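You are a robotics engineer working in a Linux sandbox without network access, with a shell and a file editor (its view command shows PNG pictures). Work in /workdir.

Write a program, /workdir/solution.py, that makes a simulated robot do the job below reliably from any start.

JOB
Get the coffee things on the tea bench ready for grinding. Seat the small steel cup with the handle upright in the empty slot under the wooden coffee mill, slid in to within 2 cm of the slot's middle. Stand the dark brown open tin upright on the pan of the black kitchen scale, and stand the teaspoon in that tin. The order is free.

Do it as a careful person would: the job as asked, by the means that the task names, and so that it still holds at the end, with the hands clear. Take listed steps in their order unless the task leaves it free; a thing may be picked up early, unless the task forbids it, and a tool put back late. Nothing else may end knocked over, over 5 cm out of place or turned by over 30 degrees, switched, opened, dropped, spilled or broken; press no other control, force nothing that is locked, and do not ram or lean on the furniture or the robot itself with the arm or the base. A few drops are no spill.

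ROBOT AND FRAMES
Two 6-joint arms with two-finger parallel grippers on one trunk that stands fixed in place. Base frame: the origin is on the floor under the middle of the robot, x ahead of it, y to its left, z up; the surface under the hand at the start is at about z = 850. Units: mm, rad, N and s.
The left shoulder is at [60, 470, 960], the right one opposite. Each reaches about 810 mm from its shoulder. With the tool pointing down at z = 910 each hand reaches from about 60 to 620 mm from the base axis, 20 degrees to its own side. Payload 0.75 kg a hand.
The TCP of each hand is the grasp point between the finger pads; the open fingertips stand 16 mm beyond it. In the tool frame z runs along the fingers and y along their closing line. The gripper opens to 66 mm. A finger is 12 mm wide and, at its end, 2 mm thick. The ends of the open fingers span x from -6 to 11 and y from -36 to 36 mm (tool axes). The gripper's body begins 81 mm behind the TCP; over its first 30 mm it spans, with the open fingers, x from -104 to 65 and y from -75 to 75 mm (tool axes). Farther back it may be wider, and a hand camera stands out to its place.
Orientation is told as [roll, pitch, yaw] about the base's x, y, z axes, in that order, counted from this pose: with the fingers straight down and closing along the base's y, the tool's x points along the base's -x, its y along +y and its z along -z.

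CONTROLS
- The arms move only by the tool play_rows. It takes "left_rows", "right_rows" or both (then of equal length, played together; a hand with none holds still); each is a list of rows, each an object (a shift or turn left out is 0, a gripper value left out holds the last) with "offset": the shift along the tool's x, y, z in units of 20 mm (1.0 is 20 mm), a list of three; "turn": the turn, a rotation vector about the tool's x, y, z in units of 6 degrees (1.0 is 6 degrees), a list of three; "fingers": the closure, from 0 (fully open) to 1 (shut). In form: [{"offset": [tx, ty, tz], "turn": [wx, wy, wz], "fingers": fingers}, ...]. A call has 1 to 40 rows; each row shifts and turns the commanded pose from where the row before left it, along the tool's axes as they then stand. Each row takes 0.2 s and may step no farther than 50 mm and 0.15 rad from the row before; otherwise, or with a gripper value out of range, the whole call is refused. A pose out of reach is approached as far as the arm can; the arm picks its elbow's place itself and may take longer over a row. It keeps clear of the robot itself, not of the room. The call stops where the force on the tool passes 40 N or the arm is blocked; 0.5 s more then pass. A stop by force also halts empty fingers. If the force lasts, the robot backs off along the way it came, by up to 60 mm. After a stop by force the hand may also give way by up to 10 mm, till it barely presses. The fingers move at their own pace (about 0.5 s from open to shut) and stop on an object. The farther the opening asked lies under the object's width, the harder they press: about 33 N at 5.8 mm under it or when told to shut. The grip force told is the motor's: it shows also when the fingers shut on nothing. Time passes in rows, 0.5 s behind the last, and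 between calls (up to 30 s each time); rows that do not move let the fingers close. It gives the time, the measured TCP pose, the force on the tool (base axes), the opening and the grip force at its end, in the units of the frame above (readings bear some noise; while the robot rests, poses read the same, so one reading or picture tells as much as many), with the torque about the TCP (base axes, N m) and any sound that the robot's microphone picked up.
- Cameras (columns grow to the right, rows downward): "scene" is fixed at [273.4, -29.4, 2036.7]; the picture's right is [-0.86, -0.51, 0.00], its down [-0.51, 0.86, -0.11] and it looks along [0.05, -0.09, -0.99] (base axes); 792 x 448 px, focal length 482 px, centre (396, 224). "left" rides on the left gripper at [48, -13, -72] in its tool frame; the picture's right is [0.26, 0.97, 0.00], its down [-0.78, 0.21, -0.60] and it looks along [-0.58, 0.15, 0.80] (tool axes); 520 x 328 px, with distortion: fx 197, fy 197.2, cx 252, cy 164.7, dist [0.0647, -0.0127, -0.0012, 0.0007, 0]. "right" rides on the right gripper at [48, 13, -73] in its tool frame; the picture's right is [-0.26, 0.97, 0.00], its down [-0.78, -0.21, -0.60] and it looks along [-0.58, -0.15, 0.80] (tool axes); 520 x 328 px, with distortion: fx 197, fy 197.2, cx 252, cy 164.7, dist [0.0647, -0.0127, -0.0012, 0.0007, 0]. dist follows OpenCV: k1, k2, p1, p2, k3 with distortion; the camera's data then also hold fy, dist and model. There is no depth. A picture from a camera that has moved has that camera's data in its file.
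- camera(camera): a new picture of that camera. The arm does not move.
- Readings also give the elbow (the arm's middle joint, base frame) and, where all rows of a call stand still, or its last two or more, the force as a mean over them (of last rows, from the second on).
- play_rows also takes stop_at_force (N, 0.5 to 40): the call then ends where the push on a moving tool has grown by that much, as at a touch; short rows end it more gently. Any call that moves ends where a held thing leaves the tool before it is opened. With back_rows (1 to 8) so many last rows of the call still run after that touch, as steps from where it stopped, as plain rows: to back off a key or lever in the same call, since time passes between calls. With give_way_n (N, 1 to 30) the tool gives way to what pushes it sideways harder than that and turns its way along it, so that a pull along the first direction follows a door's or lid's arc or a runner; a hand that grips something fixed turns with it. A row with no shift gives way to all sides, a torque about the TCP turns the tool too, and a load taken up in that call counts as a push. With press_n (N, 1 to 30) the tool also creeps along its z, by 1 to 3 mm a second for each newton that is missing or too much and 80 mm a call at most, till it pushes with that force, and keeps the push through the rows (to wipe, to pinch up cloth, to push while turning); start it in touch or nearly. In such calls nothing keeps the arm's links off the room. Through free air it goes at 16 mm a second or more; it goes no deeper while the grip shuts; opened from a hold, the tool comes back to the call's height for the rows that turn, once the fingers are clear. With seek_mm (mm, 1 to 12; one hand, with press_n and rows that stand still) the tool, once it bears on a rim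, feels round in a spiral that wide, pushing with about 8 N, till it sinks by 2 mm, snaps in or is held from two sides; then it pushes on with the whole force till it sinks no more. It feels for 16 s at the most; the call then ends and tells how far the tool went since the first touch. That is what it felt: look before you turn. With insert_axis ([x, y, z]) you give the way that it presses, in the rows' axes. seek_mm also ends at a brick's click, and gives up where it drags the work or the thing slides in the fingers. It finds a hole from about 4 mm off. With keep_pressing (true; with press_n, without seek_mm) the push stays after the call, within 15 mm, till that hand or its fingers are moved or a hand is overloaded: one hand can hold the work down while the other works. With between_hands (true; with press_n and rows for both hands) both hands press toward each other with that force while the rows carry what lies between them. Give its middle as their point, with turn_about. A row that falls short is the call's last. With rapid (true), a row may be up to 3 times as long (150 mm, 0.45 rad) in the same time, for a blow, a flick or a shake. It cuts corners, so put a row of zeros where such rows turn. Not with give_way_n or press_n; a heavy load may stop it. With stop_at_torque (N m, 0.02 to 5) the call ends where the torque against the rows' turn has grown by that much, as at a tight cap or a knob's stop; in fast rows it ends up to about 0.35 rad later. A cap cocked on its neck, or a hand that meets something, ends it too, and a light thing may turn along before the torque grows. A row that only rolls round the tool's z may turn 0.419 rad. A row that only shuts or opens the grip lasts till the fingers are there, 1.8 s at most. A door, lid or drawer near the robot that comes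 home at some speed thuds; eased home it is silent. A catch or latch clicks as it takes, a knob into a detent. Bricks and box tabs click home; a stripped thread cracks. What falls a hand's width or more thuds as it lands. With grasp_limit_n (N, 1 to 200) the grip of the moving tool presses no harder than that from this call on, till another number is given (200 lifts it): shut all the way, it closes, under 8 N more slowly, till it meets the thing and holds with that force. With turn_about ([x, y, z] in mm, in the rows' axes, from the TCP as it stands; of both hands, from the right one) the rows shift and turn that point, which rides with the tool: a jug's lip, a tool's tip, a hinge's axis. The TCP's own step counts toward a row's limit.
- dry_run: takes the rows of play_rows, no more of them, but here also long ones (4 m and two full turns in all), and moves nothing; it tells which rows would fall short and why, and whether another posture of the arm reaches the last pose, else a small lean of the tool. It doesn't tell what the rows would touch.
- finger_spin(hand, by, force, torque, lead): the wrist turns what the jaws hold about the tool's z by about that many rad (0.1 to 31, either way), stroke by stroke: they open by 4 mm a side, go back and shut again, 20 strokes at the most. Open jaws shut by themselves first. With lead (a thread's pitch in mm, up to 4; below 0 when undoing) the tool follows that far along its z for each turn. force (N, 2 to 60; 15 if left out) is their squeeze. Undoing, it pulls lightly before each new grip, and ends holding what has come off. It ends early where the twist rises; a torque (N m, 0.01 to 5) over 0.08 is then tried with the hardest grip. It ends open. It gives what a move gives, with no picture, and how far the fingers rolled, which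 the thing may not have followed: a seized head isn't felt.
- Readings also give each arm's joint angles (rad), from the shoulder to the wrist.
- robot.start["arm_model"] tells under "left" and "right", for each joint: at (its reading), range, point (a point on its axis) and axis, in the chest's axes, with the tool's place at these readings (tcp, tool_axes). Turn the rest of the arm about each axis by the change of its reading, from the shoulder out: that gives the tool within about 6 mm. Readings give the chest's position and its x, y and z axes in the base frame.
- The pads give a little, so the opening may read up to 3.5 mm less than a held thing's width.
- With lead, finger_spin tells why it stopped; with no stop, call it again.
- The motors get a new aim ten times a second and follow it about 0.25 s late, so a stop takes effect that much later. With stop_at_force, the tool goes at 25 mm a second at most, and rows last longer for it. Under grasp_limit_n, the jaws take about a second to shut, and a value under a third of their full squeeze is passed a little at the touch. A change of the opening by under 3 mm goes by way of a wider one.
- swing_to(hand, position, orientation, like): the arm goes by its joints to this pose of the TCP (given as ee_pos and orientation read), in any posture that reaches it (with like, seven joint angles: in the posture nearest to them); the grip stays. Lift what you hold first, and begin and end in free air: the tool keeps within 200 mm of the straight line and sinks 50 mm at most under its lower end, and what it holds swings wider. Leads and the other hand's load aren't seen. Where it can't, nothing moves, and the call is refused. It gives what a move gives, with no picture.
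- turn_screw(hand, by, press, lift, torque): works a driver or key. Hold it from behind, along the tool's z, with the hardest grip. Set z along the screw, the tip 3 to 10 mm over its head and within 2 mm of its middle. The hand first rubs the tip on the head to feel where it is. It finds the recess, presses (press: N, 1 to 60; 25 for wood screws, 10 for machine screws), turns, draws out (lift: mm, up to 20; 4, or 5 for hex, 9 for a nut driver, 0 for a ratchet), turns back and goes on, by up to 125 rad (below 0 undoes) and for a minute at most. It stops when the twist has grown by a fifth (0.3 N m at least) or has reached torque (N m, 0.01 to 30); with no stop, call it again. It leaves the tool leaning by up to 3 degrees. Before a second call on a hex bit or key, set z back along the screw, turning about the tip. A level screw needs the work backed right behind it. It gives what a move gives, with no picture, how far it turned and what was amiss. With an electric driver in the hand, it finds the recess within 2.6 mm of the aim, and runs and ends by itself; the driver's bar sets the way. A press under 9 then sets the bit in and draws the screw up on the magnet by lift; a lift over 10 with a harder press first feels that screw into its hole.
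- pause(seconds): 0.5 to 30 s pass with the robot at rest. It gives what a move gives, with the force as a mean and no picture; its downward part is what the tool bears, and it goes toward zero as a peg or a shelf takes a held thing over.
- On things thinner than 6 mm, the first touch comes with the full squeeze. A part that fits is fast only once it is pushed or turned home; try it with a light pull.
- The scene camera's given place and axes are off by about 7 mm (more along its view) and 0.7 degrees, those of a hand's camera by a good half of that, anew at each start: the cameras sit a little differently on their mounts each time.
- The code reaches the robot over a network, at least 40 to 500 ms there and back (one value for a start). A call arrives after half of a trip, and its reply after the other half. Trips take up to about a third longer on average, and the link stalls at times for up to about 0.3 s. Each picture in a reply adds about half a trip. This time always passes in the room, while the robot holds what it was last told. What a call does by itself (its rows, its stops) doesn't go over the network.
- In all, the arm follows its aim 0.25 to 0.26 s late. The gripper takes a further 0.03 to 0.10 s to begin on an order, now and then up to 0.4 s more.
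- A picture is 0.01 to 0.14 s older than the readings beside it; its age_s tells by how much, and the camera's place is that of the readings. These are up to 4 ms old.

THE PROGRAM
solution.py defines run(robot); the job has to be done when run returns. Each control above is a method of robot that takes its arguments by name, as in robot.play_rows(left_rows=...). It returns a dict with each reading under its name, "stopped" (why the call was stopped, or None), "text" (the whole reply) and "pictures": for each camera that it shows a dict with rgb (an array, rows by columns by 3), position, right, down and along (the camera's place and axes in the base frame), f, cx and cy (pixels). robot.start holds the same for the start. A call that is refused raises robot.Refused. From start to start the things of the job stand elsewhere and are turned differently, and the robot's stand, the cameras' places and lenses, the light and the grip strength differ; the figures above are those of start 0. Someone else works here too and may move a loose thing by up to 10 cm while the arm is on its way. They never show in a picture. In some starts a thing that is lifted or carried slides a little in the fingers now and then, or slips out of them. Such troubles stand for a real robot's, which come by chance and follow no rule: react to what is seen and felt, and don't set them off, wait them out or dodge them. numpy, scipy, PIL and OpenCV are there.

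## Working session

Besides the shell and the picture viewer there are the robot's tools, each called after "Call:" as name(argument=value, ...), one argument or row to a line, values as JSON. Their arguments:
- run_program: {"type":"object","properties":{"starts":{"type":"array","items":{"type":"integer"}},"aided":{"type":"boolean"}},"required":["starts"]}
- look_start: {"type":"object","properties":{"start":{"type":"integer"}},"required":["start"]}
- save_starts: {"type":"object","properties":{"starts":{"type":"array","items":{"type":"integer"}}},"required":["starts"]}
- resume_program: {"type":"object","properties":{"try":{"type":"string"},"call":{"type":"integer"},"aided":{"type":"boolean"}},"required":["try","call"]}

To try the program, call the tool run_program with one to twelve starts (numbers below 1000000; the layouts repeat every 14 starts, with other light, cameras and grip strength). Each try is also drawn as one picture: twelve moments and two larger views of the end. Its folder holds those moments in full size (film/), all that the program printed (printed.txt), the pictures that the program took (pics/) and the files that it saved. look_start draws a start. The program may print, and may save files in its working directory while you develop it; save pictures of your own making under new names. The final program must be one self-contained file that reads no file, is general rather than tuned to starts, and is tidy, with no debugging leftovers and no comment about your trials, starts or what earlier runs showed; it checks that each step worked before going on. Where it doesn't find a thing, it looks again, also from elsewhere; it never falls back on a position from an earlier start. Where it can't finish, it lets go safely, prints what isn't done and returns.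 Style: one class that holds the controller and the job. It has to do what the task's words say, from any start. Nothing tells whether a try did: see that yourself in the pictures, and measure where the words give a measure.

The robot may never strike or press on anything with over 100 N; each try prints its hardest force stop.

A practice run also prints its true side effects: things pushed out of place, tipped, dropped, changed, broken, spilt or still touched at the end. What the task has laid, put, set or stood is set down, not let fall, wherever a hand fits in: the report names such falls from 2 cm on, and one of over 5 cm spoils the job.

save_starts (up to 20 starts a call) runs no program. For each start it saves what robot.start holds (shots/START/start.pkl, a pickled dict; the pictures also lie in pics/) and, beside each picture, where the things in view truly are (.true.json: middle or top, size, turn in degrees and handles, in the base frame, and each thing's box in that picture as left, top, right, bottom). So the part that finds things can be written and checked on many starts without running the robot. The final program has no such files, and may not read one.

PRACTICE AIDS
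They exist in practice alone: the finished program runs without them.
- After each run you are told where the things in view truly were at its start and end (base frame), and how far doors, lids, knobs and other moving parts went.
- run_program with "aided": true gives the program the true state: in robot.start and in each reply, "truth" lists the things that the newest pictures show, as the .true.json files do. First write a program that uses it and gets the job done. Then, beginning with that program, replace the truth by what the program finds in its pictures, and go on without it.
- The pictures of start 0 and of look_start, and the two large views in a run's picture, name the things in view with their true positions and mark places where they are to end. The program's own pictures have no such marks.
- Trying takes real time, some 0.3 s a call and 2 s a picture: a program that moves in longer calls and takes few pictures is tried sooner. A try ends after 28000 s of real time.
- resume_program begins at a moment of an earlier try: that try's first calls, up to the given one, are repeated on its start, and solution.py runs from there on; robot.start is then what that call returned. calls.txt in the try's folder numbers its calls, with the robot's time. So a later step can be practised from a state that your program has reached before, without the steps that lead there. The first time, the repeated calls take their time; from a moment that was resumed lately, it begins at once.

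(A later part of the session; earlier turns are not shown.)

```bash
cd /workdir/dev; cat p1_head.py
```

```text
"""Get the coffee things ready: the tin onto the scale, the cup into the mill, the spoon into the tin.

The things are first found by colour and shape in the scene picture. Their outlines, and those
of the fingers, are then fitted to the edges in each picture of the right hand's camera. One
Kalman filter holds the poses of the things together with the errors of the joints and of both
cameras, so that every move is planned for where the hand truly is. Units: mm and rad.
"""
from types import SimpleNamespace

import cv2
import numpy as np
from scipy.spatial import ConvexHull

GOALS = {'tin': 'the tin on the scale', 'cup': 'the cup in the mill', 'spoon': 'the spoon in the tin'}
ATTEMPTS = 4

BENCH = 850.0
UP = np.array([0.0, 0.0, 1.0])
FULL_OPENING = 66.0
REACH = 800.0
TRAVEL_HEIGHT = BENCH + 275
DEG = np.pi / 180

# Shapes. A thing's origin is the middle of its foot. The mill's slot, the cup's handle,
# the scale's display and the spoon's handle all lie toward the thing's own -x.
TIN_RADIUS, TIN_HEIGHT, TIN_FLOOR = 33.5, 85.0, 7.0
CUP_RADIUS, CUP_HEIGHT = 39.2, 55.0
CUP_HANDLE = np.array([-48.0, 0.0, 40.0])
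MILL_HALF = np.array([75.0, 75.0])
SLOT_MIDDLE = np.array([-5.0, 0.0, 12.0])
SCALE_HALF = np.array([110.0, 85.0])
PAN_MIDDLE = np.array([18.0, 0.0, 18.0])
SPOON_TIP = np.array([65.0, 0.0, 5.0])

# Points in the tool frame: between the pads, the fingertips' far corner, and one that the camera sees well.
PINCH = np.array([3.0, 0.0, 8.0])
FINGERTIP = np.array([-1.0, 0.0, 16.0])
IN_SIGHT = np.array([-50.0, -20.0, 240.0])

# What an edge looks like toward its marked side: lighter, lighter or bluer, or any change.
LIGHTER, PALER, ANY = 0, 1, 2


def unit(v):
    return v / np.maximum(np.linalg.norm(v, axis=-1, keepdims=True), 1e-9)


def rotation(vector):
    return cv2.Rodrigues(np.asarray(vector, float))[0]


def rotation_vector(matrix):
    return cv2.Rodrigues(np.ascontiguousarray(matrix, float))[0].ravel()


def frame(position, axes=np.eye(3)):
    pose = np.eye(4)
    pose[:3, :3], pose[:3, 3] = axes, position
    return pose


def nudged(pose, shift, turn=(0.0, 0.0, 0.0)):
    """The pose shifted, and turned about its own origin, in its parent's axes."""
    return frame(pose[:3, 3] + shift, rotation(turn) @ pose[:3, :3])


def difference(start, end):
    return np.r_[end[:3, 3] - start[:3, 3], rotation_vector(end[:3, :3] @ start[:3, :3].T)]


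def carried(pose, points):
    return np.asarray(points, float) @ pose[:3, :3].T + pose[:3, 3]


def level(heading):
    return np.array([np.cos(heading), np.sin(heading), 0.0])


def heading_of(vector):
    return np.arctan2(vector[1], vector[0])


def tilt_of(pose):
    return np.arccos(np.clip(pose[2, 2], -1, 1))


def standing(position, heading):
    return frame(position, rotation(UP * heading))


def hand_pose(position, heading, lean, point=(0.0, 0.0, 0.0)):
    """Tool pose with `point` at `position`, the fingers leaning from straight down toward `heading`."""
    axes = rotation(UP * heading) @ rotation([0, -lean, 0]) @ np.diag([-1.0, 1.0, -1.0])
    return frame(position - axes @ point, axes)


def edges(points, along, toward, kind):
    """Edge samples as rows: point, direction of the edge, direction of its marked side, kind."""
    ones = np.ones((len(points), 1))
    return np.hstack([points, ones * along, ones * toward, ones * kind])


def segment(start, end, toward, kind, count):
    start, end = np.array(start, float), np.array(end, float)
    points = start + (np.arange(count)[:, None] + 0.5) / count * (end - start)
    return edges(points, unit(end - start), np.array(toward, float), kind)


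def ring(radius, height, kind, count):
    outward = np.array([level(a) for a in np.arange(count) * 2 * np.pi / count])
    return edges(outward * radius + UP * height, np.cross(UP, outward), outward, kind)


def facing(rows, eye):
    return (rows[:, 6:9] * (eye - rows[:, :3])).sum(1) > 0


def flanks(foot_radius, top_radius, height, eye, kind, count):
    """The two straight outlines of an upright tapered drum."""
    radius = foot_radius + (top_radius - foot_radius) * eye[2] / height
    distance = np.hypot(eye[0], eye[1])
    if distance < 1.15 * abs(radius):
        return []
    sides = [level(heading_of(eye) + s * np.arccos(radius / distance)) for s in (-1, 1)]
    return [segment(s * foot_radius, s * top_radius + UP * height, s, kind, count) for s in sides]


def slab_outline(low, high, rounding, eye, kind, counts, trim=0.0):
    """The outline of a box with rounded edges."""
    low, high = np.array(low, float) + rounding, np.array(high, float) - rounding
    rows = []
    for k in np.flatnonzero(counts):
        i, j = (k + 1) % 3, (k + 2) % 3
        for si, sj in ((-1, -1), (-1, 1), (1, -1), (1, 1)):
            a = low.copy()
            a[i], a[j] = (high if si > 0 else low)[i], (high if sj > 0 else low)[j]
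            if (si * (eye[i] - a[i]) > rounding) == (sj * (eye[j] - a[j]) > rounding):
                continue
            b = a.copy()
            a[k], b[k] = low[k] + trim, high[k] - trim
            out = unit(np.cross(b - a, a - eye))
            out *= np.sign(out[i] * si + out[j] * sj)
            rows.append(segment(a + rounding * out, b + rounding * out, out, kind, counts[k]))
    return rows


def outline(name, eye, opening, held):
    """Edge samples of a thing, as seen from `eye` in the thing's own frame."""
    if name == 'fingers':
        rows, gap = [], opening / 2
        for s in (-1, 1):
            rows += [segment([8.8, s * (gap + 2.2), 16], [16.9, s * (gap + 19.5), -24], [1, 0, 1], LIGHTER, 14),
                     segment([7.8, s * gap, 16], [0, s * gap, 16], [0, -s, 0], LIGHTER, 6),
                     segment([-1, s * gap, 16], [-22.5, s * (gap + 5.9), -44], [0, -s, 0], LIGHTER, 14)]
    elif name == 'mill':
        rows = slab_outline([-75, -75, 0], [75, 75, 12], 3.5, eye, LIGHTER, (12, 16, 2))
        rows += slab_outline([-66, -66, 91.3], [66, 66, 102.4], 1, eye, ANY, (8, 12, 1))
        hopper = ring(51.6, 155, ANY, 24)
        rows.append(hopper[facing(hopper, eye) | (eye[2] > 175)])
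        for s in (-1, 1):
            rows.append(segment([-58, s * 62, 14], [-58, s * 62, 86], [0, s, 0], ANY, 8))
            if eye[0] < -80 and s * eye[1] < 50:
                rows.append(segment([-58, s * 50.5, 14], [-58, s * 50.5, 86], [0, s, 0], LIGHTER, 10))
    elif name == 'scale':
        rows = slab_outline([*-SCALE_HALF, 3], [*SCALE_HALF, 18], 2, eye, LIGHTER, (16, 14, 0), trim=15)
    elif name == 'tin':
        foot, rim = ring(TIN_RADIUS, 0.5, PALER, 40), ring(TIN_RADIUS, TIN_HEIGHT, LIGHTER, 48)
        lip = ring(TIN_RADIUS - 0.9, TIN_HEIGHT, LIGHTER, 48)
        rows = [foot[facing(foot, eye)], rim[~facing(rim, eye)], lip[facing(lip, eye)]]
        rows += flanks(TIN_RADIUS, TIN_RADIUS, TIN_HEIGHT, eye, PALER, 10)
    elif name == 'cup':
        foot, rim = ring(35.6, 0.5, ANY, 40), ring(CUP_RADIUS, CUP_HEIGHT, ANY, 32)
        rows = [foot[facing(foot, eye)]] + slab_outline([-60, -10, 37], [-39, 10, 43], 1.2, eye, ANY, (4, 6, 2))
        rows += flanks(35.6, CUP_RADIUS, CUP_HEIGHT, eye, ANY, 8)
        from_above = eye[2] - CUP_HEIGHT > 0.15 * np.hypot(eye[0], eye[1])
        rows.append(ring(37.7, CUP_HEIGHT, LIGHTER, 48) if from_above else rim[facing(rim, eye)])
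    else:
        kind = ANY if held else PALER
        bowl = ring(1.0, 0.0, kind, 24)
        bowl = bowl[bowl[:, 0] > -0.95]
        rows = [edges(bowl[:, :3] * [20, 12.3, 1] + [45, 0, 6], bowl[:, 3:6] * [20, 12.3, 1], -bowl[:, 6:9], kind),
                segment([-64, -4, 2], [-64, 4, 2], [1, 0, 0], kind, 4)]
        rows += [segment([-62, s * 5, 2], [18, s * 2.2, 5], [0, -s, 0], kind, 18) for s in (-1, 1)]
    return np.vstack(rows)


def block(low, high):
    return ConvexHull([[x, y, z] for x in (low[0], high[0]) for y in (low[1], high[1])
                       for z in (low[2], high[2])]).equations


def drum(foot_radius, top_radius, foot, top):
    return ConvexHull(np.vstack([ring(foot_radius, foot, 0, 16), ring(top_radius, top, 0, 16)])[:, :3]).equations


def blocked(solid, eye, points):
    """Which of the points a convex solid hides from the eye."""
    speed = (points - eye) @ solid[:, :3].T
    crossing = -(solid[:, :3] @ eye + solid[:, 3]) / np.where(abs(speed) < 1e-9, 1e-9, speed)
    return np.where(speed < 0, crossing, 0).max(1).clip(0) < np.where(speed < 0, 1, crossing).min(1).clip(None, 1)


def sampled(image, pixels):
    pixels = pixels.clip(-9, 9999).astype(np.float32)
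    return cv2.remap(image, pixels[..., 0], pixels[..., 1], cv2.INTER_LINEAR)


def ramp(values, zero, one):
    return np.clip((values - zero) / (one - zero), 0, 1)


# The things as convex parts, which hide what lies behind them and have to be kept clear of.
SOLIDS = {
    'mill': [block([-72, -72, 1], [72, 72, 10.5]), block([-56, -60, 12], [56, -52, 91]),
             block([-56, 52, 12], [56, 60, 91]), block([50, -60, 12], [56, 60, 91]),
             block([-64, -64, 93], [64, 64, 101]), drum(18, 49, 102, 153), block([-9, -88, 178], [9, -68, 212])],
    'scale': [block([-105, -80, 4], [105, 80, 16])],
    'tin': [drum(31.5, 31.5, 2, 83.5)],
    'cup': [drum(34, 37, 2, 53.5), block([-58, -8, 39], [-38, 8, 41])],
    'spoon': [block([-65, -5, 0], [25, 5, 5]), block([25, -12, 1], [65, 12, 7])],
}

# The left finger as convex parts in the tool frame, y counted from its pad.
FINGER_PARTS = [
    np.array([[9, 0, 16], [9, 2.5, 16], [-1.2, 0, 16], [-1.2, 2.5, 16], [20, 26, -38], [20, 0, -38],
              [-25, 6, -50], [-25, 26, -50]]),
    np.array([[x, y, z] for x, z in ((29, -46), (36, -60), (-22, -46), (-22, -66)) for y in (5, 40)]),
]

# Outer points of the hand in the tool frame: rail, block, camera and wrist.
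HAND_POINTS = np.array(
    [[x, y, z] for x in (-20, 20) for y in (-75, -40, 40, 75) for z in (-81, -111)]
    + [[x, y, z] for x in (-104, -65) for y in (-22, 22) for z in (-81, -120)]
    + [[65, y, z] for y in (-10, 35) for z in (-70, -111)]
    + [[x, y, z] for x in (-35, 35) for y in (-35, 35) for z in (-150, -200, -250)]
    + [[0, y, -40] for y in (-45, 45)], float)

# How the things look from above: the height of that look, the headings to try, and regions
# (u along the thing, v across, r from its middle) with the colour that each of them has.
LOOKS = {
    'scale': (18, np.arange(-42, 43, 6), [
        ('dark', lambda u, v, r: (abs(u - 18) < 85) & (abs(v) < 78)),
        ('dark', lambda u, v, r: abs(np.maximum(abs(u) - 110, abs(v) - 85) + 7) < 4),
        ('light', lambda u, v, r: abs(np.maximum(abs(u) - 110, abs(v) - 85) - 12) < 6),
        ('light', lambda u, v, r: (abs(u + 86) < 11) & (abs(v) < 28))]),
    'mill': (102, np.arange(-42, 43, 6), [
        ('brown', lambda u, v, r: (np.maximum(abs(u), abs(v)) < 62) & (r > 64)),
        ('dark', lambda u, v, r: r < 35),
        ('not brown', lambda u, v, r: abs(np.maximum(abs(u), abs(v)) - 82) < 8)]),
    'tin': (TIN_HEIGHT, [0], [
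        ('black', lambda u, v, r: r < 26),
        ('not black', lambda u, v, r: abs(r - 41) < 4),
        ('light', lambda u, v, r: abs(r - 46) < 6),
        ('not green', lambda u, v, r: abs(r - 34) < 6)]),
    'cup': (CUP_HEIGHT, np.arange(-180, 180, 10), [
        ('grey', lambda u, v, r: r < 22),
        ('grey', lambda u, v, r: abs(r - 29) < 6),
        ('not grey', lambda u, v, r: (abs(r - 47) < 4) & ((u > 0) | (abs(v) > 14))),
        ('steel', lambda u, v, r: (abs(u + 50) < 7) & (abs(v) < 7)),
        ('not steel', lambda u, v, r: (abs(u + 54) < 10) & (abs(abs(v) - 19) < 4))]),
    'spoon': (4, np.arange(-180, 180, 5), [
        ('bluer', lambda u, v, r: np.hypot((u - 45) / 17, v / 10) < 1),
        ('bench', lambda u, v, r: (abs(np.hypot((u - 45) / 28, v / 20) - 1) < 0.15) & (u > 24)),
        ('bluer', lambda u, v, r: (abs(u + 40) < 22) & (abs(v) < 3)),
        ('bluer', lambda u, v, r: (abs(u) < 20) & (abs(v) < 2)),
        ('bench', lambda u, v, r: (abs(u + 22) < 42) & (abs(v - 12) < 3)),
        ('bench', lambda u, v, r: (abs(u + 22) < 42) & (abs(v + 12) < 3))]),
}

# How well an outline has to fit in a hand picture.
FIT = {'mill': 0.58, 'scale': 0.58, 'tin': 0.48, 'cup': 0.57, 'spoon': 0.45}

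# The opening that the fingers read when they hold a thing.
GRIPPED = {'tin': (1.2, 12), 'cup': (14, 25), 'spoon': (2, 13)}

# How freely a held thing slides along the tool's axes (mm) and turns about them (degrees).
PLAY = {'tin': (0.8, 0.15, 0.8, 0.6, 1, 0.6), 'cup': (0.5, 0.2, 0.5, 0.5, 1, 0.5),
        'spoon': (0.5, 0.05, 0.3, 0.1, 1, 0.1)}

# The filter's state: six numbers for each of these.
SLOTS = {name: slice(6 * i, 6 * i + 6) for i, name in enumerate(
    ('joints', 'mount', 'scene', 'mill', 'scale', 'tin', 'cup', 'spoon'))}
```

```bash
cd /workdir/dev; cat p2_core.py
```

```text
class CoffeeJob:
    """The right arm's controller, its sight and the job. A step that goes wrong raises RuntimeError."""

    ARM_JOINTS = [0, 1, 3, 4, 5, 6]

    def __init__(self, robot):
        self.robot = robot
        start = robot.start
        model = start['arm_model']['right']
        chest = frame(start['chest position'], np.array(start['chest axes']).T)
        self.rest_joints, self.limits = (np.array(model[k])[self.ARM_JOINTS] for k in ('at', 'range'))
        self.pivots = carried(chest, model['point'])[self.ARM_JOINTS]
        self.axes = unit(np.array(model['axis'])[self.ARM_JOINTS]) @ chest[:3, :3].T
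        self.rest_tool = chest @ frame(model['tcp'], rotation(rotation_vector(np.array(model['tool_axes']).T)))
        self.shoulder = self.pivots[0]
        self.read(start)
        self.mount = np.linalg.inv(self.forward(self.joints)) @ self.stated_camera(start['pictures']['right'])

        self.things = {}
        self.done = set()
        self.held = None
        self.trail = []
        self.way_out = [70 * UP]
        self.state = np.zeros(6 * len(SLOTS))
        self.spread = np.zeros((len(self.state),) * 2)
        self.loosen('joints', np.array([1.2, 1.0, 1.0, 3.0, 2.5, 3.5]) * DEG)
        self.loosen('mount', [4, 4, 4.5, 0.3 * DEG, 0.3 * DEG, 0.3 * DEG])
        self.loosen('scene', [8, 8, 14, 0.7 * DEG, 0.7 * DEG, 0.7 * DEG])
        self.seen_from = self.joints
        self.random = np.random.default_rng(0)

    # ---- the arm

    def read(self, reply):
        self.joints = np.array(reply['right_joint angles'])[self.ARM_JOINTS]
        self.opening = reply['right_gripper_width']
        self.force = np.array(reply['right_wrist_force'])

    def forward(self, joints, jacobian=False):
        links, lines = np.eye(4), []
        for pivot, axis, angle in zip(self.pivots, self.axes, joints - self.rest_joints):
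            lines.append((carried(links, pivot), links[:3, :3] @ axis))
            turn = rotation(axis * angle)
            links = links @ frame(pivot - turn @ pivot, turn)
        tool = links @ self.rest_tool
        if not jacobian:
            return tool
        pivots, axes = np.array(lines).transpose(1, 0, 2)
        return tool, np.vstack([np.cross(axes, tool[:3, 3] - pivots).T, axes.T])

    def inverse(self, pose, joints):
        """Joint angles for the pose, starting from the given ones, and the miss in mm."""
        weights = np.array([1, 1, 1, 200, 200, 200])
        for _ in range(60):
            tool, jacobian = self.forward(joints, jacobian=True)
            miss, jacobian = weights * difference(tool, pose), weights[:, None] * jacobian
            if np.linalg.norm(miss) < 0.02:
                break
            step = np.linalg.solve(jacobian.T @ jacobian + 30 * np.eye(6), jacobian.T @ miss)
            joints = np.clip(joints + step * min(1, 0.4 / abs(step).max()), *self.limits.T)
        return joints, np.linalg.norm(miss)

    def posture(self, *poses, bend=0.4):
        """Joint readings, elbow up, for the first pose, if the arm can go on from there through the others."""
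        offsets = self.state[SLOTS['joints']]
        waist = heading_of(poses[0][:3, 3] - 200 * poses[0][:3, 2] - self.shoulder)
        for roll in (0.0, 2.0, -2.0):
            joints, readings = np.array([waist, 0.2, 1.5, 0.0, 1.2, roll]), []
            for pose in poses:
                joints, miss = self.inverse(pose, joints)
                margin = np.minimum(joints - offsets - self.limits[:, 0], self.limits[:, 1] - joints + offsets)
                if miss > 1 or margin.min() < 0.06 or joints[2] < bend:
                    break
                readings.append(joints - offsets)
            else:
                return readings[0]
        return None

    def tool(self):
        """Where the tool truly is."""
        return self.forward(self.joints + self.state[SLOTS['joints']])

    def play(self, rows, **options):
        try:
            reply = self.robot.play_rows(right_rows=rows, **options)
        except self.robot.Refused as refusal:
            raise RuntimeError(f'a move was refused ({refusal})') from None
        self.read(reply)
        if reply['stopped']:
            raise RuntimeError(f"a move was stopped ({reply['stopped']})")

    def follow(self, path, speed):
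        """Play a path of read poses, given as a function of 0..1, easing in and out."""
        probes = [path(t) for t in np.linspace(0, 1, 13)]
        steps = np.array([difference(a, b) for a, b in zip(probes, probes[1:])])
        seconds = 12 * max(np.linalg.norm(steps[:, :3], axis=1).max() / speed,
                           np.linalg.norm(steps[:, 3:], axis=1).max() / min(0.65, speed / 160))
        times = np.linspace(0, 1, int(np.ceil(1.25 * seconds / 0.2 + 1e-6)) + 1)
        poses = [path(t) for t in (times + (1 - np.cos(np.pi * times)) / 2 * 0.7) / 1.7]
        rows = []
        for a, b in zip(poses, poses[1:]):
            step = np.linalg.inv(a) @ b
            rows.append({'offset': (step[:3, 3] / 20).tolist(),
                         'turn': (rotation_vector(step[:3, :3]) / (6 * DEG)).tolist()})
        for first in range(0, len(rows), 40):
            self.play(rows[first:first + 40])

    def go(self, pose, speed=100, within=4.0, tries=4):
        """Move the tool straight to a true pose, and again while friction leaves it short."""
        offsets = self.state[SLOTS['joints']]
        joints, miss = self.inverse(pose, self.joints + offsets)
        if miss > 15:
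            raise RuntimeError('a pose is out of reach')
        self.trail.append(pose)
        goal = self.forward(joints - offsets)
        for _ in range(tries):
            start = self.forward(self.joints)
            gap = difference(start, goal)
            if np.linalg.norm(gap[:3]) < within and np.linalg.norm(gap[3:]) < within * 0.7 * DEG:
                return
            self.follow(lambda t: nudged(start, gap[:3] * t, gap[3:] * t), speed)

    def arc(self, pose):
        """The path of read poses on which the joints turn evenly to a true pose, kept from sagging."""
        start, goal = self.joints, self.posture(pose)
        if goal is None:
            raise RuntimeError('a pose is out of reach')
        heights = [self.forward(joints)[2, 3] for joints in (start, goal)]

        def path(t):
            tool = self.forward(start + (goal - start) * t)
            return nudged(tool, UP * max(0, np.interp(t, (0, 1), heights) - tool[2, 3]))

        return path

    def swing(self, pose, speed=140, within=10):
        """Move to a true pose by the joints, for large turns in free air."""
        self.follow(self.arc(pose), speed)
        self.go(pose, within=within, tries=2)

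    def set_fingers(self, opening):
        self.play([{'fingers': 1 - opening / FULL_OPENING}])

    def touch_down(self, expected, beyond=12):
        """Lower the tool in short steps till something bears it, about at the expected height, and ease off.

        Friction first holds the joints back as a touch would. Once the tool sinks freely,
        a small rise of the force or a small lag tells the touch.
        """
        spot, lag, free_force = self.tool(), 0.0, None
        for _ in range(28):
            start, before = self.forward(self.joints), self.tool()
            step = np.clip(0.5 * (before[2, 3] - expected - 2), 1.5, 5)
            drift = difference(before, spot)[:2]
            shift = np.r_[0.5 * drift * (np.linalg.norm(drift) > 2), -step]
            self.follow(lambda t: nudged(start, shift * t), 25)
            above = self.tool()[2, 3] - expected
            lag += step - (before[2, 3] - expected - above)
            if before[2, 3] - expected - above > 0.7 * step:
                lag, free_force = 0.0, self.force[2]
            touched = free_force is not None and above < 6 and (lag > 4 or self.force[2] > free_force + 3.5)
            if touched or above < -beyond or lag > 16 or self.force[2] > 24:
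                break
        start = self.forward(self.joints)
        self.follow(lambda t: nudged(start, UP * min(lag, 4) * t), 25)

    # ---- the filter

    def loosen(self, name, deviations):
        """Widen the spread of six numbers of the state. A held thing turns about the fingertips."""
        root = np.diag(np.array(deviations, float))
        if name == self.held:
            root[:3, 3:] = np.cross(root[3:, 3:], self.relative(name)[:3, 3] - PINCH).T
        self.spread[SLOTS[name], SLOTS[name]] += root @ root.T

    def suppose(self, name, pose, deviations):
        """Start anew on a thing's pose: in the base frame, or in the tool's while it is held."""
        self.things[name] = pose
        self.state[SLOTS[name]] = self.spread[SLOTS[name]] = self.spread[:, SLOTS[name]] = 0
        self.loosen(name, deviations)

    def suppose_standing(self, name, pose, off, turned=4 * DEG):
        self.suppose(name, pose, [off, off, 0.4, 0.003, 0.003, turned])

    def relative(self, name, state=None):
        change = (self.state if state is None else state)[SLOTS[name]]
        return nudged(self.things[name], change[:3], change[3:])

    def pose(self, name):
        return self.tool() @ self.relative(name) if name == self.held else self.relative(name)

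    def place(self, name):
        return self.pose(name)[:3, 3]

    def in_camera(self, view, name, state):
        """A thing's pose in the frame of the view's camera, or the base's for the name None."""
        tool = self.forward(view.joints + state[SLOTS['joints']])
        error = state[SLOTS['mount' if view.on_hand else 'scene']]
        camera = nudged(self.mount if view.on_hand else view.stated, error[:3], error[3:])
        from_base = np.linalg.inv(tool @ camera if view.on_hand else camera)
        if name is None:
            return from_base
        if name == 'fingers':
            return from_base @ tool
        return from_base @ (tool if name == self.held else np.eye(4)) @ self.relative(name, state)

    # ---- sight

    @staticmethod
    def stated_camera(picture):
        axes = np.array([picture['right'], picture['down'], picture['along']]).T
        return frame(picture['position'], rotation(rotation_vector(axes)))

    def take(self, camera, reply=None):
        """A picture freed of distortion, with its gradients of lightness and of blueness."""
        picture = (reply or self.robot.camera(camera=camera))['pictures'][camera]
        view = SimpleNamespace(on_hand=camera == 'right', stated=self.stated_camera(picture), opening=self.opening,
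                               focal=np.array([picture['f'], picture.get('fy', picture['f'])]),
                               centre=np.array([picture['cx'], picture['cy']]), rgb=np.float32(picture['rgb']))
        view.inside = np.ones(view.rgb.shape[:2], np.uint8)
        if 'dist' in picture:
            matrix = np.vstack([np.c_[np.diag(view.focal), view.centre], UP])
            maps = cv2.initUndistortRectifyMap(matrix, np.array(picture['dist'], float), None, matrix,
                                               view.inside.shape[::-1], cv2.CV_32FC1)
            view.rgb = cv2.remap(view.rgb, *maps, cv2.INTER_CUBIC, borderMode=cv2.BORDER_REPLICATE).clip(0, 255)
            view.inside = cv2.remap(view.inside, *maps, cv2.INTER_NEAREST)
        view.inside = view.clear = cv2.erode(view.inside, np.ones((5, 5), np.uint8), borderValue=0)
        smooth = cv2.GaussianBlur(view.rgb, (0, 0), 0.8)
        tones = np.dstack([view.rgb.mean(2), 350 * (smooth[..., 2] - smooth[..., 0]) / (smooth.sum(2) + 90)])
        view.fine, view.coarse = (np.dstack([cv2.Sobel(cv2.GaussianBlur(tones, (0, 0), blur), -1, *order) / 8
                                             for order in ((1, 0), (0, 1))]) for blur in (0.8, 1.6))
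        if view.on_hand:
            self.joints = self.inverse(view.stated @ np.linalg.inv(self.mount), self.joints)[0]
        view.joints = self.joints
        moved = min(1.0, np.linalg.norm(self.joints - self.seen_from) / 0.8)
        self.loosen('joints', (0.15 + 0.85 * moved) * np.array([0.35, 0.4, 0.5, 0.6, 0.5, 0.7]) * DEG)
        self.seen_from = self.joints
        if view.on_hand:
            if view.opening > 60:
                self.observe(view, 'fingers', 0.5)
            self.mask_fingers(view)
        return view

    @staticmethod
    def pixels(view, points):
        return points[..., :2] / points[..., 2:].clip(3) * view.focal + view.centre

    def mask_fingers(self, view):
        tool, clear = self.in_camera(view, 'fingers', self.state), view.inside.copy()
        for part in FINGER_PARTS:
            for side in (-1, 1):
                corners = self.pixels(view, carried(tool, (part + [0, view.opening / 2, 0]) * [1, side, 1]))
                cv2.fillConvexPoly(clear, cv2.convexHull(np.int32(corners.round())), 0)
        view.clear = cv2.erode(clear, np.ones((7, 7), np.uint8))

    def hidden(self, view, points, names, state):
        """Which of the points, given in the camera's frame, lie behind one of the named things."""
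        behind = np.zeros(len(points), bool)
        for name in names:
            back = np.linalg.inv(self.in_camera(view, name, state))
            for solid in SOLIDS[name]:
                behind |= blocked(solid, back[:3, 3], carried(back, points))
        return behind

    def visible_edges(self, view, name, state, margin=0):
        """The thing's edge samples in view, or within `margin` pixels of it, and how the state moves them."""
        pose = self.in_camera(view, name, state)
        rows = outline(name, np.linalg.inv(pose)[:3, 3], view.opening, name == self.held)
        points = carried(pose, rows[:, :3])
        clear = cv2.dilate(view.clear, np.ones((2 * margin + 1,) * 2, np.uint8))
        shown = (points[:, 2] > 15) & (sampled(clear, self.pixels(view, points)[:, None])[:, 0] > 0)
        if name != 'fingers':
            shown &= ~self.hidden(view, points, [n for n in self.things if not n == name == 'spoon'], state)
        if shown.sum() < 14:
            return None
        rows, points = rows[shown], points[shown]
        pixels = self.pixels(view, points)
        along, toward = (self.pixels(view, points + 0.1 * rows[:, k:k + 3] @ pose[:3, :3].T) - pixels for k in (3, 6))
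        normals = unit(along)[:, ::-1] * [1, -1]
        normals *= np.where((normals * toward).sum(1) < 0, -1, 1)[:, None]
        motion, numbers = np.zeros((len(state), len(rows), 3)), np.arange(len(state))
        for part in {'joints', 'mount' if view.on_hand else 'scene', name} & set(SLOTS):
            for i in numbers[SLOTS[part]]:
                motion[i] = carried(self.in_camera(view, name, state + 1e-4 * (numbers == i)), rows[:, :3]) - points
        slopes = self.pixels(view, points + motion) - pixels
        return SimpleNamespace(points=points, pixels=pixels, normals=normals, kinds=rows[:, 9:],
                               motion=1e4 * motion.transpose(1, 2, 0), slopes=1e4 * slopes.transpose(1, 2, 0),
                               noise=np.hypot(0.6, 0.4 * view.focal[0] / points[:, 2]))

    @staticmethod
    def contrast(view, gradients, seen, pixels):
        """How strongly the picture shows each edge sample's kind of edge at the given pixels."""
        values = sampled(gradients, pixels)
        across = values[..., :2] * seen.normals[:, None, :1] + values[..., 2:] * seen.normals[:, None, 1:]
        light, blue = across[..., 0], across[..., 1]
        strength = np.select([seen.kinds == LIGHTER, seen.kinds == PALER], [light, np.maximum(light, blue)],
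                             np.hypot(light, 0.6 * blue))
        return strength.clip(0) * (sampled(view.clear, pixels) > 0)

    def match(self, view, seen, pixels, reach):
        """Offset along its normal to the edge near each sample, and that edge's clarity from 0 to 1."""
        offsets = np.arange(-reach - 0.5, reach + 0.6, 0.5)
        line = pixels[:, None] + offsets[:, None] * seen.normals[:, None]
        along = seen.normals[:, None, ::-1] * [1, -1]
        strength = sum(self.contrast(view, view.fine, seen, line + k * along) for k in (-1.5, 0, 1.5)) / 3
        before, middle, after = strength[:, :-2], strength[:, 1:-1], strength[:, 2:]
        peaks = (middle >= before) & (middle > after) & (middle > 0.8) & (before > 0) & (after > 0)
        merit = peaks * np.sqrt(middle) * np.exp(-0.5 * (offsets[1:-1] / (0.8 * reach)) ** 2)
        best = np.arange(len(pixels)), merit.argmax(1)
        a, b, c = before[best], middle[best], after[best]
        found = merit[best] > 0
        return found * (offsets[1:-1][best[1]] + 0.25 * (a - c) / np.minimum(a - 2 * b + c, -1e-6)), found * b / (b + 2)

    def settle(self, view, name, start):
        """Pull the state from `start` onto the nearby edges. Gives how well they agree, the state and its spread."""
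        seen, state = self.visible_edges(view, name, start), start
        if seen is None:
            return 0.0, self.state, self.spread
        rates = np.einsum('nij,ni->nj', seen.slopes, seen.normals)
        for reach in (3, 2.5, 2.5):
            offsets, clarity = self.match(view, seen, seen.pixels + seen.slopes @ (state - start), reach)
            weights = clarity / (seen.noise ** 2 + 0.5 * offsets ** 2) * min(1, 50 / len(rates))
            information = rates.T @ (rates * weights[:, None])
            spread = np.linalg.solve(np.eye(len(state)) + self.spread @ information, self.spread)
            state = self.state + spread @ rates.T @ (weights * (offsets + rates @ (state - self.state)))
        agreement = np.minimum(1, 1.3 * clarity) * np.exp(-0.5 * offsets ** 2 / (0.6 + seen.noise ** 2))
        return agreement.sum() / (len(rates) + 3), state, (spread + spread.T) / 2

    def fit(self, view, name):
        """The best fit of a thing's outline within the present spread: its quality, state and spread."""
        seen = self.visible_edges(view, name, self.state, 15)
        if seen is None:
            return 0.0, self.state, self.spread
        values, vectors = np.linalg.eigh(self.spread)
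        root = vectors * np.sqrt(values.clip(1e-14))
        _, sizes, modes = np.linalg.svd((seen.slopes @ root).reshape(-1, len(root)), full_matrices=False)
        modes, jitter = modes[:6], np.minimum(0.6, 1.5 * np.sqrt(len(seen.points)) / sizes[:6])
        motion = seen.motion @ root @ modes.T
        guesses = self.random.normal(0, 1.3, (6000, 6)) * np.linspace(0, 1, 6000)[:, None] ** 0.2
        for width, count in ((2.5, 24), (1, 12), (1, 6), (1, 6)):
            pixels = self.pixels(view, seen.points[:, None] + (motion @ guesses.T).swapaxes(1, 2))
            strength = self.contrast(view, view.coarse, seen, pixels)
            merit = (strength / (strength + 3)).sum(0) / (sampled(view.clear, pixels).sum(0) + 0.25 * len(pixels))
            leaders = []
            for guess in guesses[np.argsort(0.002 * (guesses ** 2).sum(1) - merit)[:400]]:
                if len(leaders) < count and all(np.linalg.norm((guess - other) / jitter) > 3 for other in leaders):
                    leaders.append(guess)
            guesses = np.vstack([leaders, *(self.random.normal(g, width * jitter, (150, 6)) for g in leaders)])

        def surprise(state):
            return np.sum((modes @ np.linalg.solve(root, state - self.state)) ** 2)

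        fits = [self.settle(view, name, self.state + root @ modes.T @ guess) for guess in [np.zeros(6)] + leaders]
        best = max(fits, key=lambda fit: fit[0] - 0.004 * surprise(fit[1]))
        quality, state, spread = self.settle(view, name, self.settle(view, name, best[1])[1])
        return quality - 0.005 * max(0.0, surprise(state) - 15), state, spread

    def observe(self, view, name, least, *slacks):
        """Take in what the view shows of a thing, if its outline fits well enough within one of the slacks."""
        before, best = self.spread, (least, self.state, self.spread)
        freedom = np.array(PLAY[name] if name == self.held else (1, 1, 0, 0, 0, 1)) * [1, 1, 1, DEG, DEG, DEG]
        for slack in slacks or [0]:
            self.spread = before.copy()
            if slack:
                self.loosen(name, freedom * slack)
            quality, state, spread = self.fit(view, name)
            best = max(best, (quality - 0.004 * slack, state, spread), key=lambda fit: fit[0])
            if quality > 0.7:
                break
        _, self.state, self.spread = best
        return best[0] > least

    def colour_maps(self, view, height, xs, ys):
        """The picture laid onto a level plane, as degrees of the colours in LOOKS."""
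        base = self.in_camera(view, None, self.state)

        def laid(z):
            grid = np.stack([*np.meshgrid(xs, ys, indexing='ij'), np.full((len(xs), len(ys)), z)], -1)
            points = carried(base, grid)
            pixels = self.pixels(view, points)
            hidden = self.hidden(view, points.reshape(-1, 3), self.things, self.state).reshape(grid.shape[:2])
            return sampled(view.rgb, pixels), (sampled(view.clear, pixels) > 0) & ~hidden

        rgb, known = laid(BENCH)
        if known.sum() < 100:
            return None
        rgb = rgb[known]
        bench = np.median(rgb[rgb.sum(1) >= np.percentile(rgb.sum(1), 55)], axis=0)
        rgb, known = laid(height)
        rgb = np.float32(rgb / bench)
        light, total = rgb.mean(2), rgb.sum(2) + 0.3
        blue, red = (rgb[..., 2] - rgb[..., 0]) / total, (rgb[..., 0] - rgb[..., 1]) / total
        around = cv2.medianBlur(np.uint8((128 + 1000 * blue).clip(0, 255)), 17) / 1000 - 0.128
        maps = {'dark': ramp(light, 0.45, 0.3), 'black': ramp(light, 0.24, 0.14), 'light': ramp(light, 0.3, 0.5),
                'brown': ramp(red, 0.015, 0.045), 'green': ramp(red, -0.005, -0.03),
                'steel': ramp(blue, 0.005, 0.035) * ramp(light, 0.15, 0.3),
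                'dull': ramp(blue, -0.02, 0.0) * ramp(light, 0.12, 0.22) * ramp(light, 0.85, 0.65),
                'bluer': ramp(blue - around, 0.005, 0.04) * ramp(light, 0.3, 0.45)}
        maps['grey'] = np.maximum(maps['dull'], maps['steel'] * ramp(light, 1.05, 0.9))
        maps['bench'] = (1 - maps['bluer']) * ramp(light, 0.5, 0.7)
        maps.update({'not ' + colour: 1 - values for colour, values in list(maps.items())})
        return {colour: np.float32(np.where(known, values, 0.3)) for colour, values in maps.items()}

    def candidates(self, view, name):
        """The places that look most like the thing standing on the bench, best first, with their likeness."""
        height, headings, regions = LOOKS[name]
        cell = 2.0 if name == 'spoon' else 2.5
        xs, ys = np.arange(150, 810, cell), np.arange(-600, 260, cell)
        maps = self.colour_maps(view, BENCH + height, xs, ys)
        if maps is None:
            return []
        span = np.arange(-(size := 70 if name == 'scale' else 46), size + 1) * cell
        x, y = np.meshgrid(span, span, indexing='ij')
        scores = []
        for heading in np.radians(headings):
            u, v = x * np.cos(heading) + y * np.sin(heading), y * np.cos(heading) - x * np.sin(heading)
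            score = 1.0
            for colour, region in regions:
                kernel = np.float32(region(u, v, np.hypot(x, y)))
                score = score * cv2.filter2D(maps[colour], -1, kernel / kernel.sum(), borderType=cv2.BORDER_CONSTANT)
            scores.append(score)
        best, turns, found = np.max(scores, 0), np.argmax(scores, 0), []
        best[np.hypot(*np.meshgrid(xs - self.shoulder[0], ys - self.shoulder[1], indexing='ij')) > REACH] = 0
        for _ in range(4):
            i, j = np.unravel_index(best.argmax(), best.shape)
            found.append((float(best[i, j]), standing([xs[i], ys[j], BENCH], headings[turns[i, j]] * DEG)))
            best[np.hypot(*np.meshgrid(xs - xs[i], ys - ys[j], indexing='ij')) < 40] = 0
        return found
```

```bash
cd /workdir/dev; head -c 29000 p3_job.py
```

```text
    # ---- finding the things

    def find(self, view, name):
        """Search the view for a thing on the bench, by its colours and then by its outline."""
        fits = []
        for likeness, pose in self.candidates(view, name):
            if likeness > (0.03 if name == 'spoon' else 0.2):
                self.suppose_standing(name, pose, 4)
                quality, state, _ = self.fit(view, name)
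                del self.things[name]
                if quality > (0.4 if name == 'spoon' else 0.5):
                    fits.append((likeness * quality ** 2, pose, state))
        if fits:
            _, pose, state = max(fits, key=lambda fit: fit[0])
            self.suppose_standing(name, pose, 60)
            _, self.state, self.spread = self.settle(view, name, state)

    def lookouts(self):
        """Cameras to search with, and poses that keep the hand out of their way or carry them over the bench."""
        yield 'scene', hand_pose(np.array([280.0, -490.0, 1120.0]), -15 * DEG, 0)
        yield 'scene', hand_pose(np.array([130.0, -200.0, 1120.0]), 70 * DEG, 0)
        for spot in ([380, -330, BENCH], [380, -110, BENCH], [560, -200, BENCH], [480, -440, BENCH], [300, 60, BENCH]):
            poses = [hand_pose(np.array(spot), self.bearing(spot), lean * DEG, IN_SIGHT) for lean in (-15, 5, 25)]
            yield 'right', next((pose for pose in poses if self.posture(pose) is not None), poses[-1])

    def survey(self, *needed):
        """Search from one lookout after another till the places of the needed things are known."""
        for camera, pose in self.lookouts():
            if all(name in self.things for name in needed):
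                break
            self.travel(pose)
            view = self.take(camera)
            for name in LOOKS:
                if name not in self.things and name not in self.done:
                    self.find(view, name)
        for name in needed:
            if name not in self.things:
                raise RuntimeError(f'the {name} is nowhere to be seen')

    def raised(self, name):
        """Whether a thing is known to stand on the scale or in the mill."""
        return name in ('tin', 'cup') and name in self.things and self.place(name)[2] > BENCH + 6

    def look(self, name, *others):
        """Find a thing anew in a hand picture, near where it was. Gives how far off it was."""
        view = self.take('right')
        before = np.linalg.inv(self.tool()) @ self.pose(name)
        if not self.observe(view, name, FIT[name], 2.5, 10):
            if name != self.held and not self.raised(name):
                del self.things[name]
            raise RuntimeError(f'the {name} is not where it was')
        for other in others:
            if other in self.things:
                self.observe(view, other, 0.62, 2)
        return np.linalg.norm(difference(before, np.linalg.inv(self.tool()) @ self.pose(name))[:3])

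    def inspect(self, name, base, pose):
        """Look from a pose at a thing and at what it stands on. Gives the view, or None if the thing is gone."""
        self.set_fingers(FULL_OPENING)
        self.travel(pose)
        view = self.take('right')
        if base in self.things:
            self.observe(view, base, FIT[base], 2.5, 10)
        if self.observe(view, name, 0.48, 2.5, 10, 25):
            return view
        del self.things[name]
        self.done.discard(name)
        return None

    # ---- steps that all things share

    def bearing(self, position):
        return heading_of(position - self.shoulder)

    def gaps(self, points, names):
        """About how far each of the points lies from the named things."""
        gaps = [np.full(points.shape[:-1], 99.0)]
        for name in names:
            local = carried(np.linalg.inv(self.pose(name)), points)
            gaps += [(local @ solid[:, :3].T + solid[:, 3]).max(-1) for solid in SOLIDS[name]]
        return np.min(gaps, 0)

    def within(self, name, position):
        """A position in a thing's own frame."""
        return carried(np.linalg.inv(self.pose(name)), position)

    def aloft(self, pose):
        """The pose at the height where nothing is in the way, leaning outward if the arm would fall short."""
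        across = np.cross(level(self.bearing(pose[:3, 3])), UP)
        poses = [nudged(pose, UP * max(0, TRAVEL_HEIGHT - pose[2, 3]), across * lean * DEG) for lean in (0, 12, 24, 36)]
        return next((high for high in poses if self.posture(high, bend=0.65) is not None), poses[-1])

    def travel(self, pose):
        """Go to a pose: straight if it is close by, else up, across and down."""
        gap = difference(self.tool(), pose)
        if np.linalg.norm(gap[:3]) > 45 or np.linalg.norm(gap[3:]) > 20 * DEG:
            self.go(self.aloft(self.tool()), within=10, tries=2)
            self.swing(self.aloft(pose))
        self.go(pose, within=8)

    def clear_swing(self, pose):
        """Whether the hand and what it holds can swing to a pose without coming near anything."""
        path = self.arc(pose)
        error = self.tool() @ np.linalg.inv(path(0))
        shape = np.vstack([HAND_POINTS, carried(self.relative(self.held), np.linspace(-SPOON_TIP, SPOON_TIP, 6))])
        points = np.array([carried(error @ path(t), shape) for t in np.linspace(0, 1, 30)])
        return self.gaps(points, set(self.things) - {self.held}).min() > 25

    def approach(self, name, grips, stops, *others):
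        """Close in on the first free one of the poses `grips()`, by stops (back, up, less lean) with a look at each."""
        def way(choice):
            pose = grips()[choice]
            return [nudged(pose, up * UP - back * np.cross(pose[:3, 1], UP), lean * pose[:3, 1])
                    for back, up, lean in stops]

        def free(poses):
            points = np.array([carried(pose, HAND_POINTS) for pose in poses])
            return self.gaps(points, self.things).min() > 6 and self.posture(*poses) is not None

        choice = next((c for c in range(len(grips())) if free(way(c))), None)
        if choice is None:
            raise RuntimeError(f'the hand cannot get at the {name}')
        self.travel(way(choice)[0])
        self.look(name, *others)
        for number in range(1, len(stops)):
            for _ in range(3):
                if not free(way(choice)[number:]):
                    raise RuntimeError(f'the way to the {name} is no longer free')
                self.go(way(choice)[number], 60, 3)
                if self.look(name, *others) < 7:
                    break
            else:
                raise RuntimeError(f'the {name} does not stay in place')
        return grips()[choice]

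    def take_hold(self, name, pinched):
        """Shut the fingers on a point of the thing. They draw it into their middle and square it."""
        tool, pose = self.tool(), self.pose(name)
        point = carried(pose, pinched)
        if name != 'tin':
            askew = np.arcsin(pose[:3, 0] @ tool[:3, 1]) * np.sign(pose[:3, 1] @ tool[:3, 1])
            pose = standing(pose[:3, 3], heading_of(pose[:3, 0]) - askew)
            pose = nudged(pose, point - carried(pose, pinched))
        relative = np.linalg.inv(tool) @ pose
        self.set_fingers(0)
        self.play([{}, {}])
        if not GRIPPED[name][0] < self.opening < GRIPPED[name][1]:
            raise RuntimeError(f'the fingers missed the {name}')
        self.held, self.trail = name, [tool]
        self.suppose(name, nudged(relative, [0, -carried(relative, pinched)[1], 0]), np.zeros(6))
        self.loosen(name, [2, 0.7, 2, *np.array({'tin': (3, 3, 3), 'cup': (2, 2, 3), 'spoon': (2, 2, 1.5)}[name]) * DEG])

    def holding(self, position, heading):
        """The tool pose, with this heading, that holds the thing upright at a position."""
        tool = np.linalg.inv(self.relative(self.held))
        if tilt_of(tool) < 106 * DEG:
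            raise RuntimeError(f'the {self.held} has turned too far in the fingers')
        return standing(position, heading + np.pi / 2 - heading_of(tool[:3, 1])) @ tool

    def carry(self, goal, radius):
        """Take the held thing, level, to where the tool pose `goal` has it, around whatever is in the way."""
        start, relative = self.tool(), self.relative(self.held)
        shape = np.vstack([HAND_POINTS, carried(relative, ring(radius, -8, 0, 12)[:, :3])])
        way = difference(start, goal)
        others = [name for name in self.things if name not in (self.held, 'scale', 'spoon')]
        parts = np.linspace(0, 1, 10)[:, None]

        def cost(corner):
            total = 0.0
            for a, b in ((np.zeros(6), corner), (corner, way)):
                points = np.array([carried(nudged(start, d[:3], d[3:]), shape) for d in a + parts * (b - a)])
                shortfall = (22 - self.gaps(points, others).min(1)).clip(0)
                total += np.linalg.norm((b - a)[:3]) * (1 + np.mean(shortfall ** 2) / 40)
            return total

        corners = [np.r_[x, y, way[2:] / 2] for x in np.linspace(min(0, way[0]), max(0, way[0]) + 60, 7)
                   for y in np.linspace(min(0, way[1]) - 80, max(0, way[1]) + 80, 9)]
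        corner = min([way / 2] + corners, key=cost)
        for stop in (corner, way):
            self.go(nudged(start, stop[:3], stop[3:]), 70, 6)

    def support(self, position):
        """The height of the surface under a position."""
        for name, half, top in (('scale', SCALE_HALF, PAN_MIDDLE), ('mill', MILL_HALF, SLOT_MIDDLE)):
            if name in self.things and all(abs(self.within(name, position)[:2]) < half):
                return BENCH + top[2]
        return BENCH

    def let_go(self):
        """Open the fingers, leaving what they hold where it stands, and draw the hand away."""
        if self.held:
            name, pose = self.held, self.pose(self.held)
            self.held = None
            foot = [*pose[:2, 3], self.support(pose[:3, 3])]
            self.suppose_standing(name, standing(foot, heading_of(pose[:3, 0])), 3)
        self.set_fingers(max(self.opening, 36))
        while self.way_out:
            self.go(nudged(self.tool(), self.way_out.pop(0)), 60, 10, tries=2)
        self.way_out = [70 * UP]

    def put_back(self):
        """Take the thing back the way it came and set it down, if it is still in the fingers."""
        self.play([{}, {}])
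        if self.opening > GRIPPED[self.held][0]:
            self.trail = self.trail[:-1] or self.trail
            while len(self.trail) > 1:
                *earlier, pose = self.trail
                (self.go if np.linalg.norm(difference(self.tool(), pose)[3:]) < 1 else self.swing)(pose, 70)
                self.trail, self.way_out = earlier, [70 * UP]
            first = self.trail[0]
            self.go(nudged(first, 12 * UP), 50)
            self.touch_down(first[2, 3])

    def recover(self, name):
        """Get the hand empty and clear after a step went wrong. The thing will be looked for anew."""
        for attempt in range(4):
            try:
                if self.held and attempt < 3:
                    self.put_back()
                self.let_go()
                break
            except RuntimeError as trouble:
                print(f'While getting clear, {trouble}.')
        if not self.raised(name):
            self.things.pop(name, None)

    # ---- the tin

    def view_of_tin(self):
        tin = self.place('tin')
        return hand_pose(tin + 215 * UP - 125 * level(self.bearing(tin)), self.bearing(tin), 22 * DEG)

    def tin_is_done(self):
        self.survey('scale')
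        return (self.raised('tin') and self.inspect('tin', 'scale', self.view_of_tin())
                and abs(self.within('scale', self.place('tin')) - PAN_MIDDLE).max() < 30)

    def fetch_tin(self):
        def rim_point():
            tin = self.place('tin')
            return tin + 33 * level(self.bearing(tin) - np.pi / 2) + UP * (TIN_HEIGHT - 10)

        def grips():
            return [hand_pose(rim_point(), self.bearing(self.place('tin')) + turn * DEG, lean * DEG, [2, 0, 4])
                    for turn in (0, 12, -12) for lean in (30, 15, 42)]

        self.survey('scale', 'tin')
        self.set_fingers(FULL_OPENING)
        self.travel(self.view_of_tin())
        self.look('tin', 'scale')
        self.set_fingers(40)
        self.approach('tin', grips, [(80, 70, 0), (28, 45, 0), (0, 0, 0)], 'scale')
        self.take_hold('tin', self.within('tin', rim_point()))

    def deliver_tin(self):
        def over_pan(*offset):
            spot = carried(self.pose('scale'), PAN_MIDDLE + offset)
            return self.holding(spot, self.bearing(spot))

        tin = self.place('tin')
        self.go(self.holding([*tin[:2], BENCH + PAN_MIDDLE[2] + 20], self.bearing(tin)), 50)
        self.look('tin', 'scale')
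        # It comes in over the display, clear of the tare button.
        self.carry(over_pan(-175, 10, 20), TIN_RADIUS)
        self.look('tin', 'scale')
        self.go(over_pan(-6, 0, 18), 70, 6)
        self.look('tin', 'scale')
        self.go(over_pan(-4, 0, 12), 50, 6)
        self.touch_down(over_pan(-4, 0, 0)[2, 3])
        self.way_out = [55 * UP - 20 * level(self.bearing(self.place('tin')))]
        self.let_go()

    # ---- the cup

    def view_of_slot(self, back=150, up=70):
        mill = self.pose('mill')
        return hand_pose(carried(mill, [-back, 0, up]), heading_of(mill[:3, 0]), 58 * DEG)

    def cup_is_done(self):
        self.survey('mill')
        return (self.raised('cup') and self.inspect('cup', 'mill', self.view_of_slot())
                and np.linalg.norm(self.within('mill', self.place('cup')) - SLOT_MIDDLE) < 12)

    def fetch_cup(self):
        def grips():
            cup = self.pose('cup')
            return [hand_pose(carried(cup, CUP_HANDLE), heading_of(cup[:3, 0]) + turn * DEG, 58 * DEG, PINCH)
                    for turn in (0, 7, -7, 14, -14, 22, -22)]

        self.survey('mill', 'cup')
        self.set_fingers(FULL_OPENING)
        # The mill is measured first, from where the hand will stand with the cup, which then hides most of it.
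        self.travel(self.view_of_slot(170, 110))
        self.look('mill')
        self.go(self.view_of_slot())
        self.look('mill')
        self.set_fingers(46)
        self.approach('cup', grips, [(60, 80, 22 * DEG), (40, 35, 0), (16, 12, 0), (0, 0, 0)])
        self.take_hold('cup', CUP_HANDLE)

    def deliver_cup(self):
        def in_line(back, up):
            mill = self.pose('mill')
            return self.holding(carried(mill, SLOT_MIDDLE + [-back, 0, up]), heading_of(mill[:3, 0]))

        cup = self.pose('cup')
        self.go(self.holding([*cup[:2, 3], BENCH + 22], heading_of(cup[:3, 0])), 50)
        self.look('cup')
        self.carry(in_line(128, 10), CUP_RADIUS)
        self.way_out = [15 * UP - 70 * self.pose('mill')[:3, 0]]
        for back, up in ((90, 10), (62, 10), (32, 9), (0, 7)):
            self.look('cup', 'mill')
            self.go(in_line(back, up), 40, 3)
        self.look('cup', 'mill')
        self.touch_down(in_line(0, 0)[2, 3])
        self.let_go()

    # ---- the spoon

    def spoon_is_done(self):
        """Whether something light shows in the tin's black opening."""
        self.survey('tin')
        view = 'spoon' not in self.things and self.inspect('tin', 'scale', self.view_of_tin())
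        if not view:
            return False
        grid = np.mgrid[-27:28, -27:28, TIN_HEIGHT:TIN_HEIGHT + 1].reshape(3, -1).T
        points = carried(self.in_camera(view, 'tin', self.state), grid[np.hypot(*grid.T[:2]) < 27])
        light = sampled(view.rgb.mean(2), self.pixels(view, points)[:, None]) / np.percentile(view.rgb, 90)
        self.streak = np.percentile(light, [50, 90, 95, 98, 99.5])
        return np.percentile(light, 98) > np.median(light) + 0.12

    def fetch_spoon(self):
        pinched = np.array([-36.0, 0.0, 0.0])

        def grips():
            spoon = self.pose('spoon')
            return [hand_pose(carried(spoon, pinched), heading_of(-spoon[:3, 0]) + turn * DEG, lean * DEG, FINGERTIP)
                    for turn in (0, 8, -8, 16, -16) for lean in (-12, -22)]

        self.survey('tin', 'spoon')
        self.set_fingers(34)
        grip = self.approach('spoon', grips, [(80, 110, 0), (50, 60, 0), (15, 35, 0), (0, 14, 0)])
        self.touch_down(grip[2, 3])
        self.take_hold('spoon', pinched)

    def deliver_spoon(self):
        def over_tin(back, up, tilt=10):
            """The tool pose that has the spoon's tip, pointing down and a little back, at this place."""
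            tin, spoon = self.place('tin'), self.relative('spoon')
            lean = np.arctan2(spoon[0, 0], spoon[2, 0]) - tilt * DEG
            tip = tin - back * level(self.bearing(tin)) + UP * up
            return hand_pose(tip, self.bearing(tin), lean, carried(spoon, SPOON_TIP))

        self.go(nudged(self.tool(), UP * 32), 50, 6)
        self.observe(self.take('right'), 'spoon', FIT['spoon'], 2.5, 10)
        # It is turned round low over the bench where nothing is in the way.
        low = over_tin(300, self.tool()[2, 3] - 16 - self.place('tin')[2], 90)
        if self.clear_swing(low):
            self.swing(low)
            self.go(over_tin(180, 85, 30), within=8)
        else:
            self.travel(over_tin(180, 85, 30))
        self.look('tin', 'scale', 'spoon')
        self.go(over_tin(75, TIN_HEIGHT + 40), within=8)
        self.go(over_tin(-3, TIN_HEIGHT + 35), 60, 3)
        self.way_out = [45 * UP, -70 * level(self.bearing(self.place('tin')))]
        self.go(over_tin(-2, TIN_HEIGHT - 20), 50, 3)
        self.go(over_tin(4, TIN_FLOOR + 16), 50, 3)
        self.touch_down(over_tin(4, TIN_FLOOR)[2, 3], beyond=6)
        self.let_go()
        del self.things['spoon']

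    # ---- the job

    def see_to(self, name, is_done, fetch, deliver):
        """Bring a thing to its place and see that it is there, in several attempts if need be."""
        for attempts_left in range(ATTEMPTS, -1, -1):
            try:
                if is_done():
                    self.done.add(name)
                    return
                self.done.discard(name)
                if attempts_left:
                    fetch()
                    deliver()
            except RuntimeError as trouble:
                print(f'With the {name}, {trouble}.')
                self.done.discard(name)
                self.recover(name)

    def run(self):
        steps = [('tin', self.tin_is_done, self.fetch_tin, self.deliver_tin),
                 ('cup', self.cup_is_done, self.fetch_cup, self.deliver_cup),
                 ('spoon', self.spoon_is_done, self.fetch_spoon, self.deliver_spoon)]
        self.take('right', self.robot.start)
        # The second round makes sure that everything still holds.
        for step in steps + steps:
            self.see_to(*step)
        try:
            self.travel(next(self.lookouts())[1])
        except RuntimeError as trouble:
            print(f'While drawing back, {trouble}.')
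        undone = [goal for name, goal in GOALS.items() if name not in self.done]
        print('Not done: ' + '; '.join(undone) + '.' if undone else 'The coffee things are ready.')


def run(robot):
    CoffeeJob(robot).run()
```

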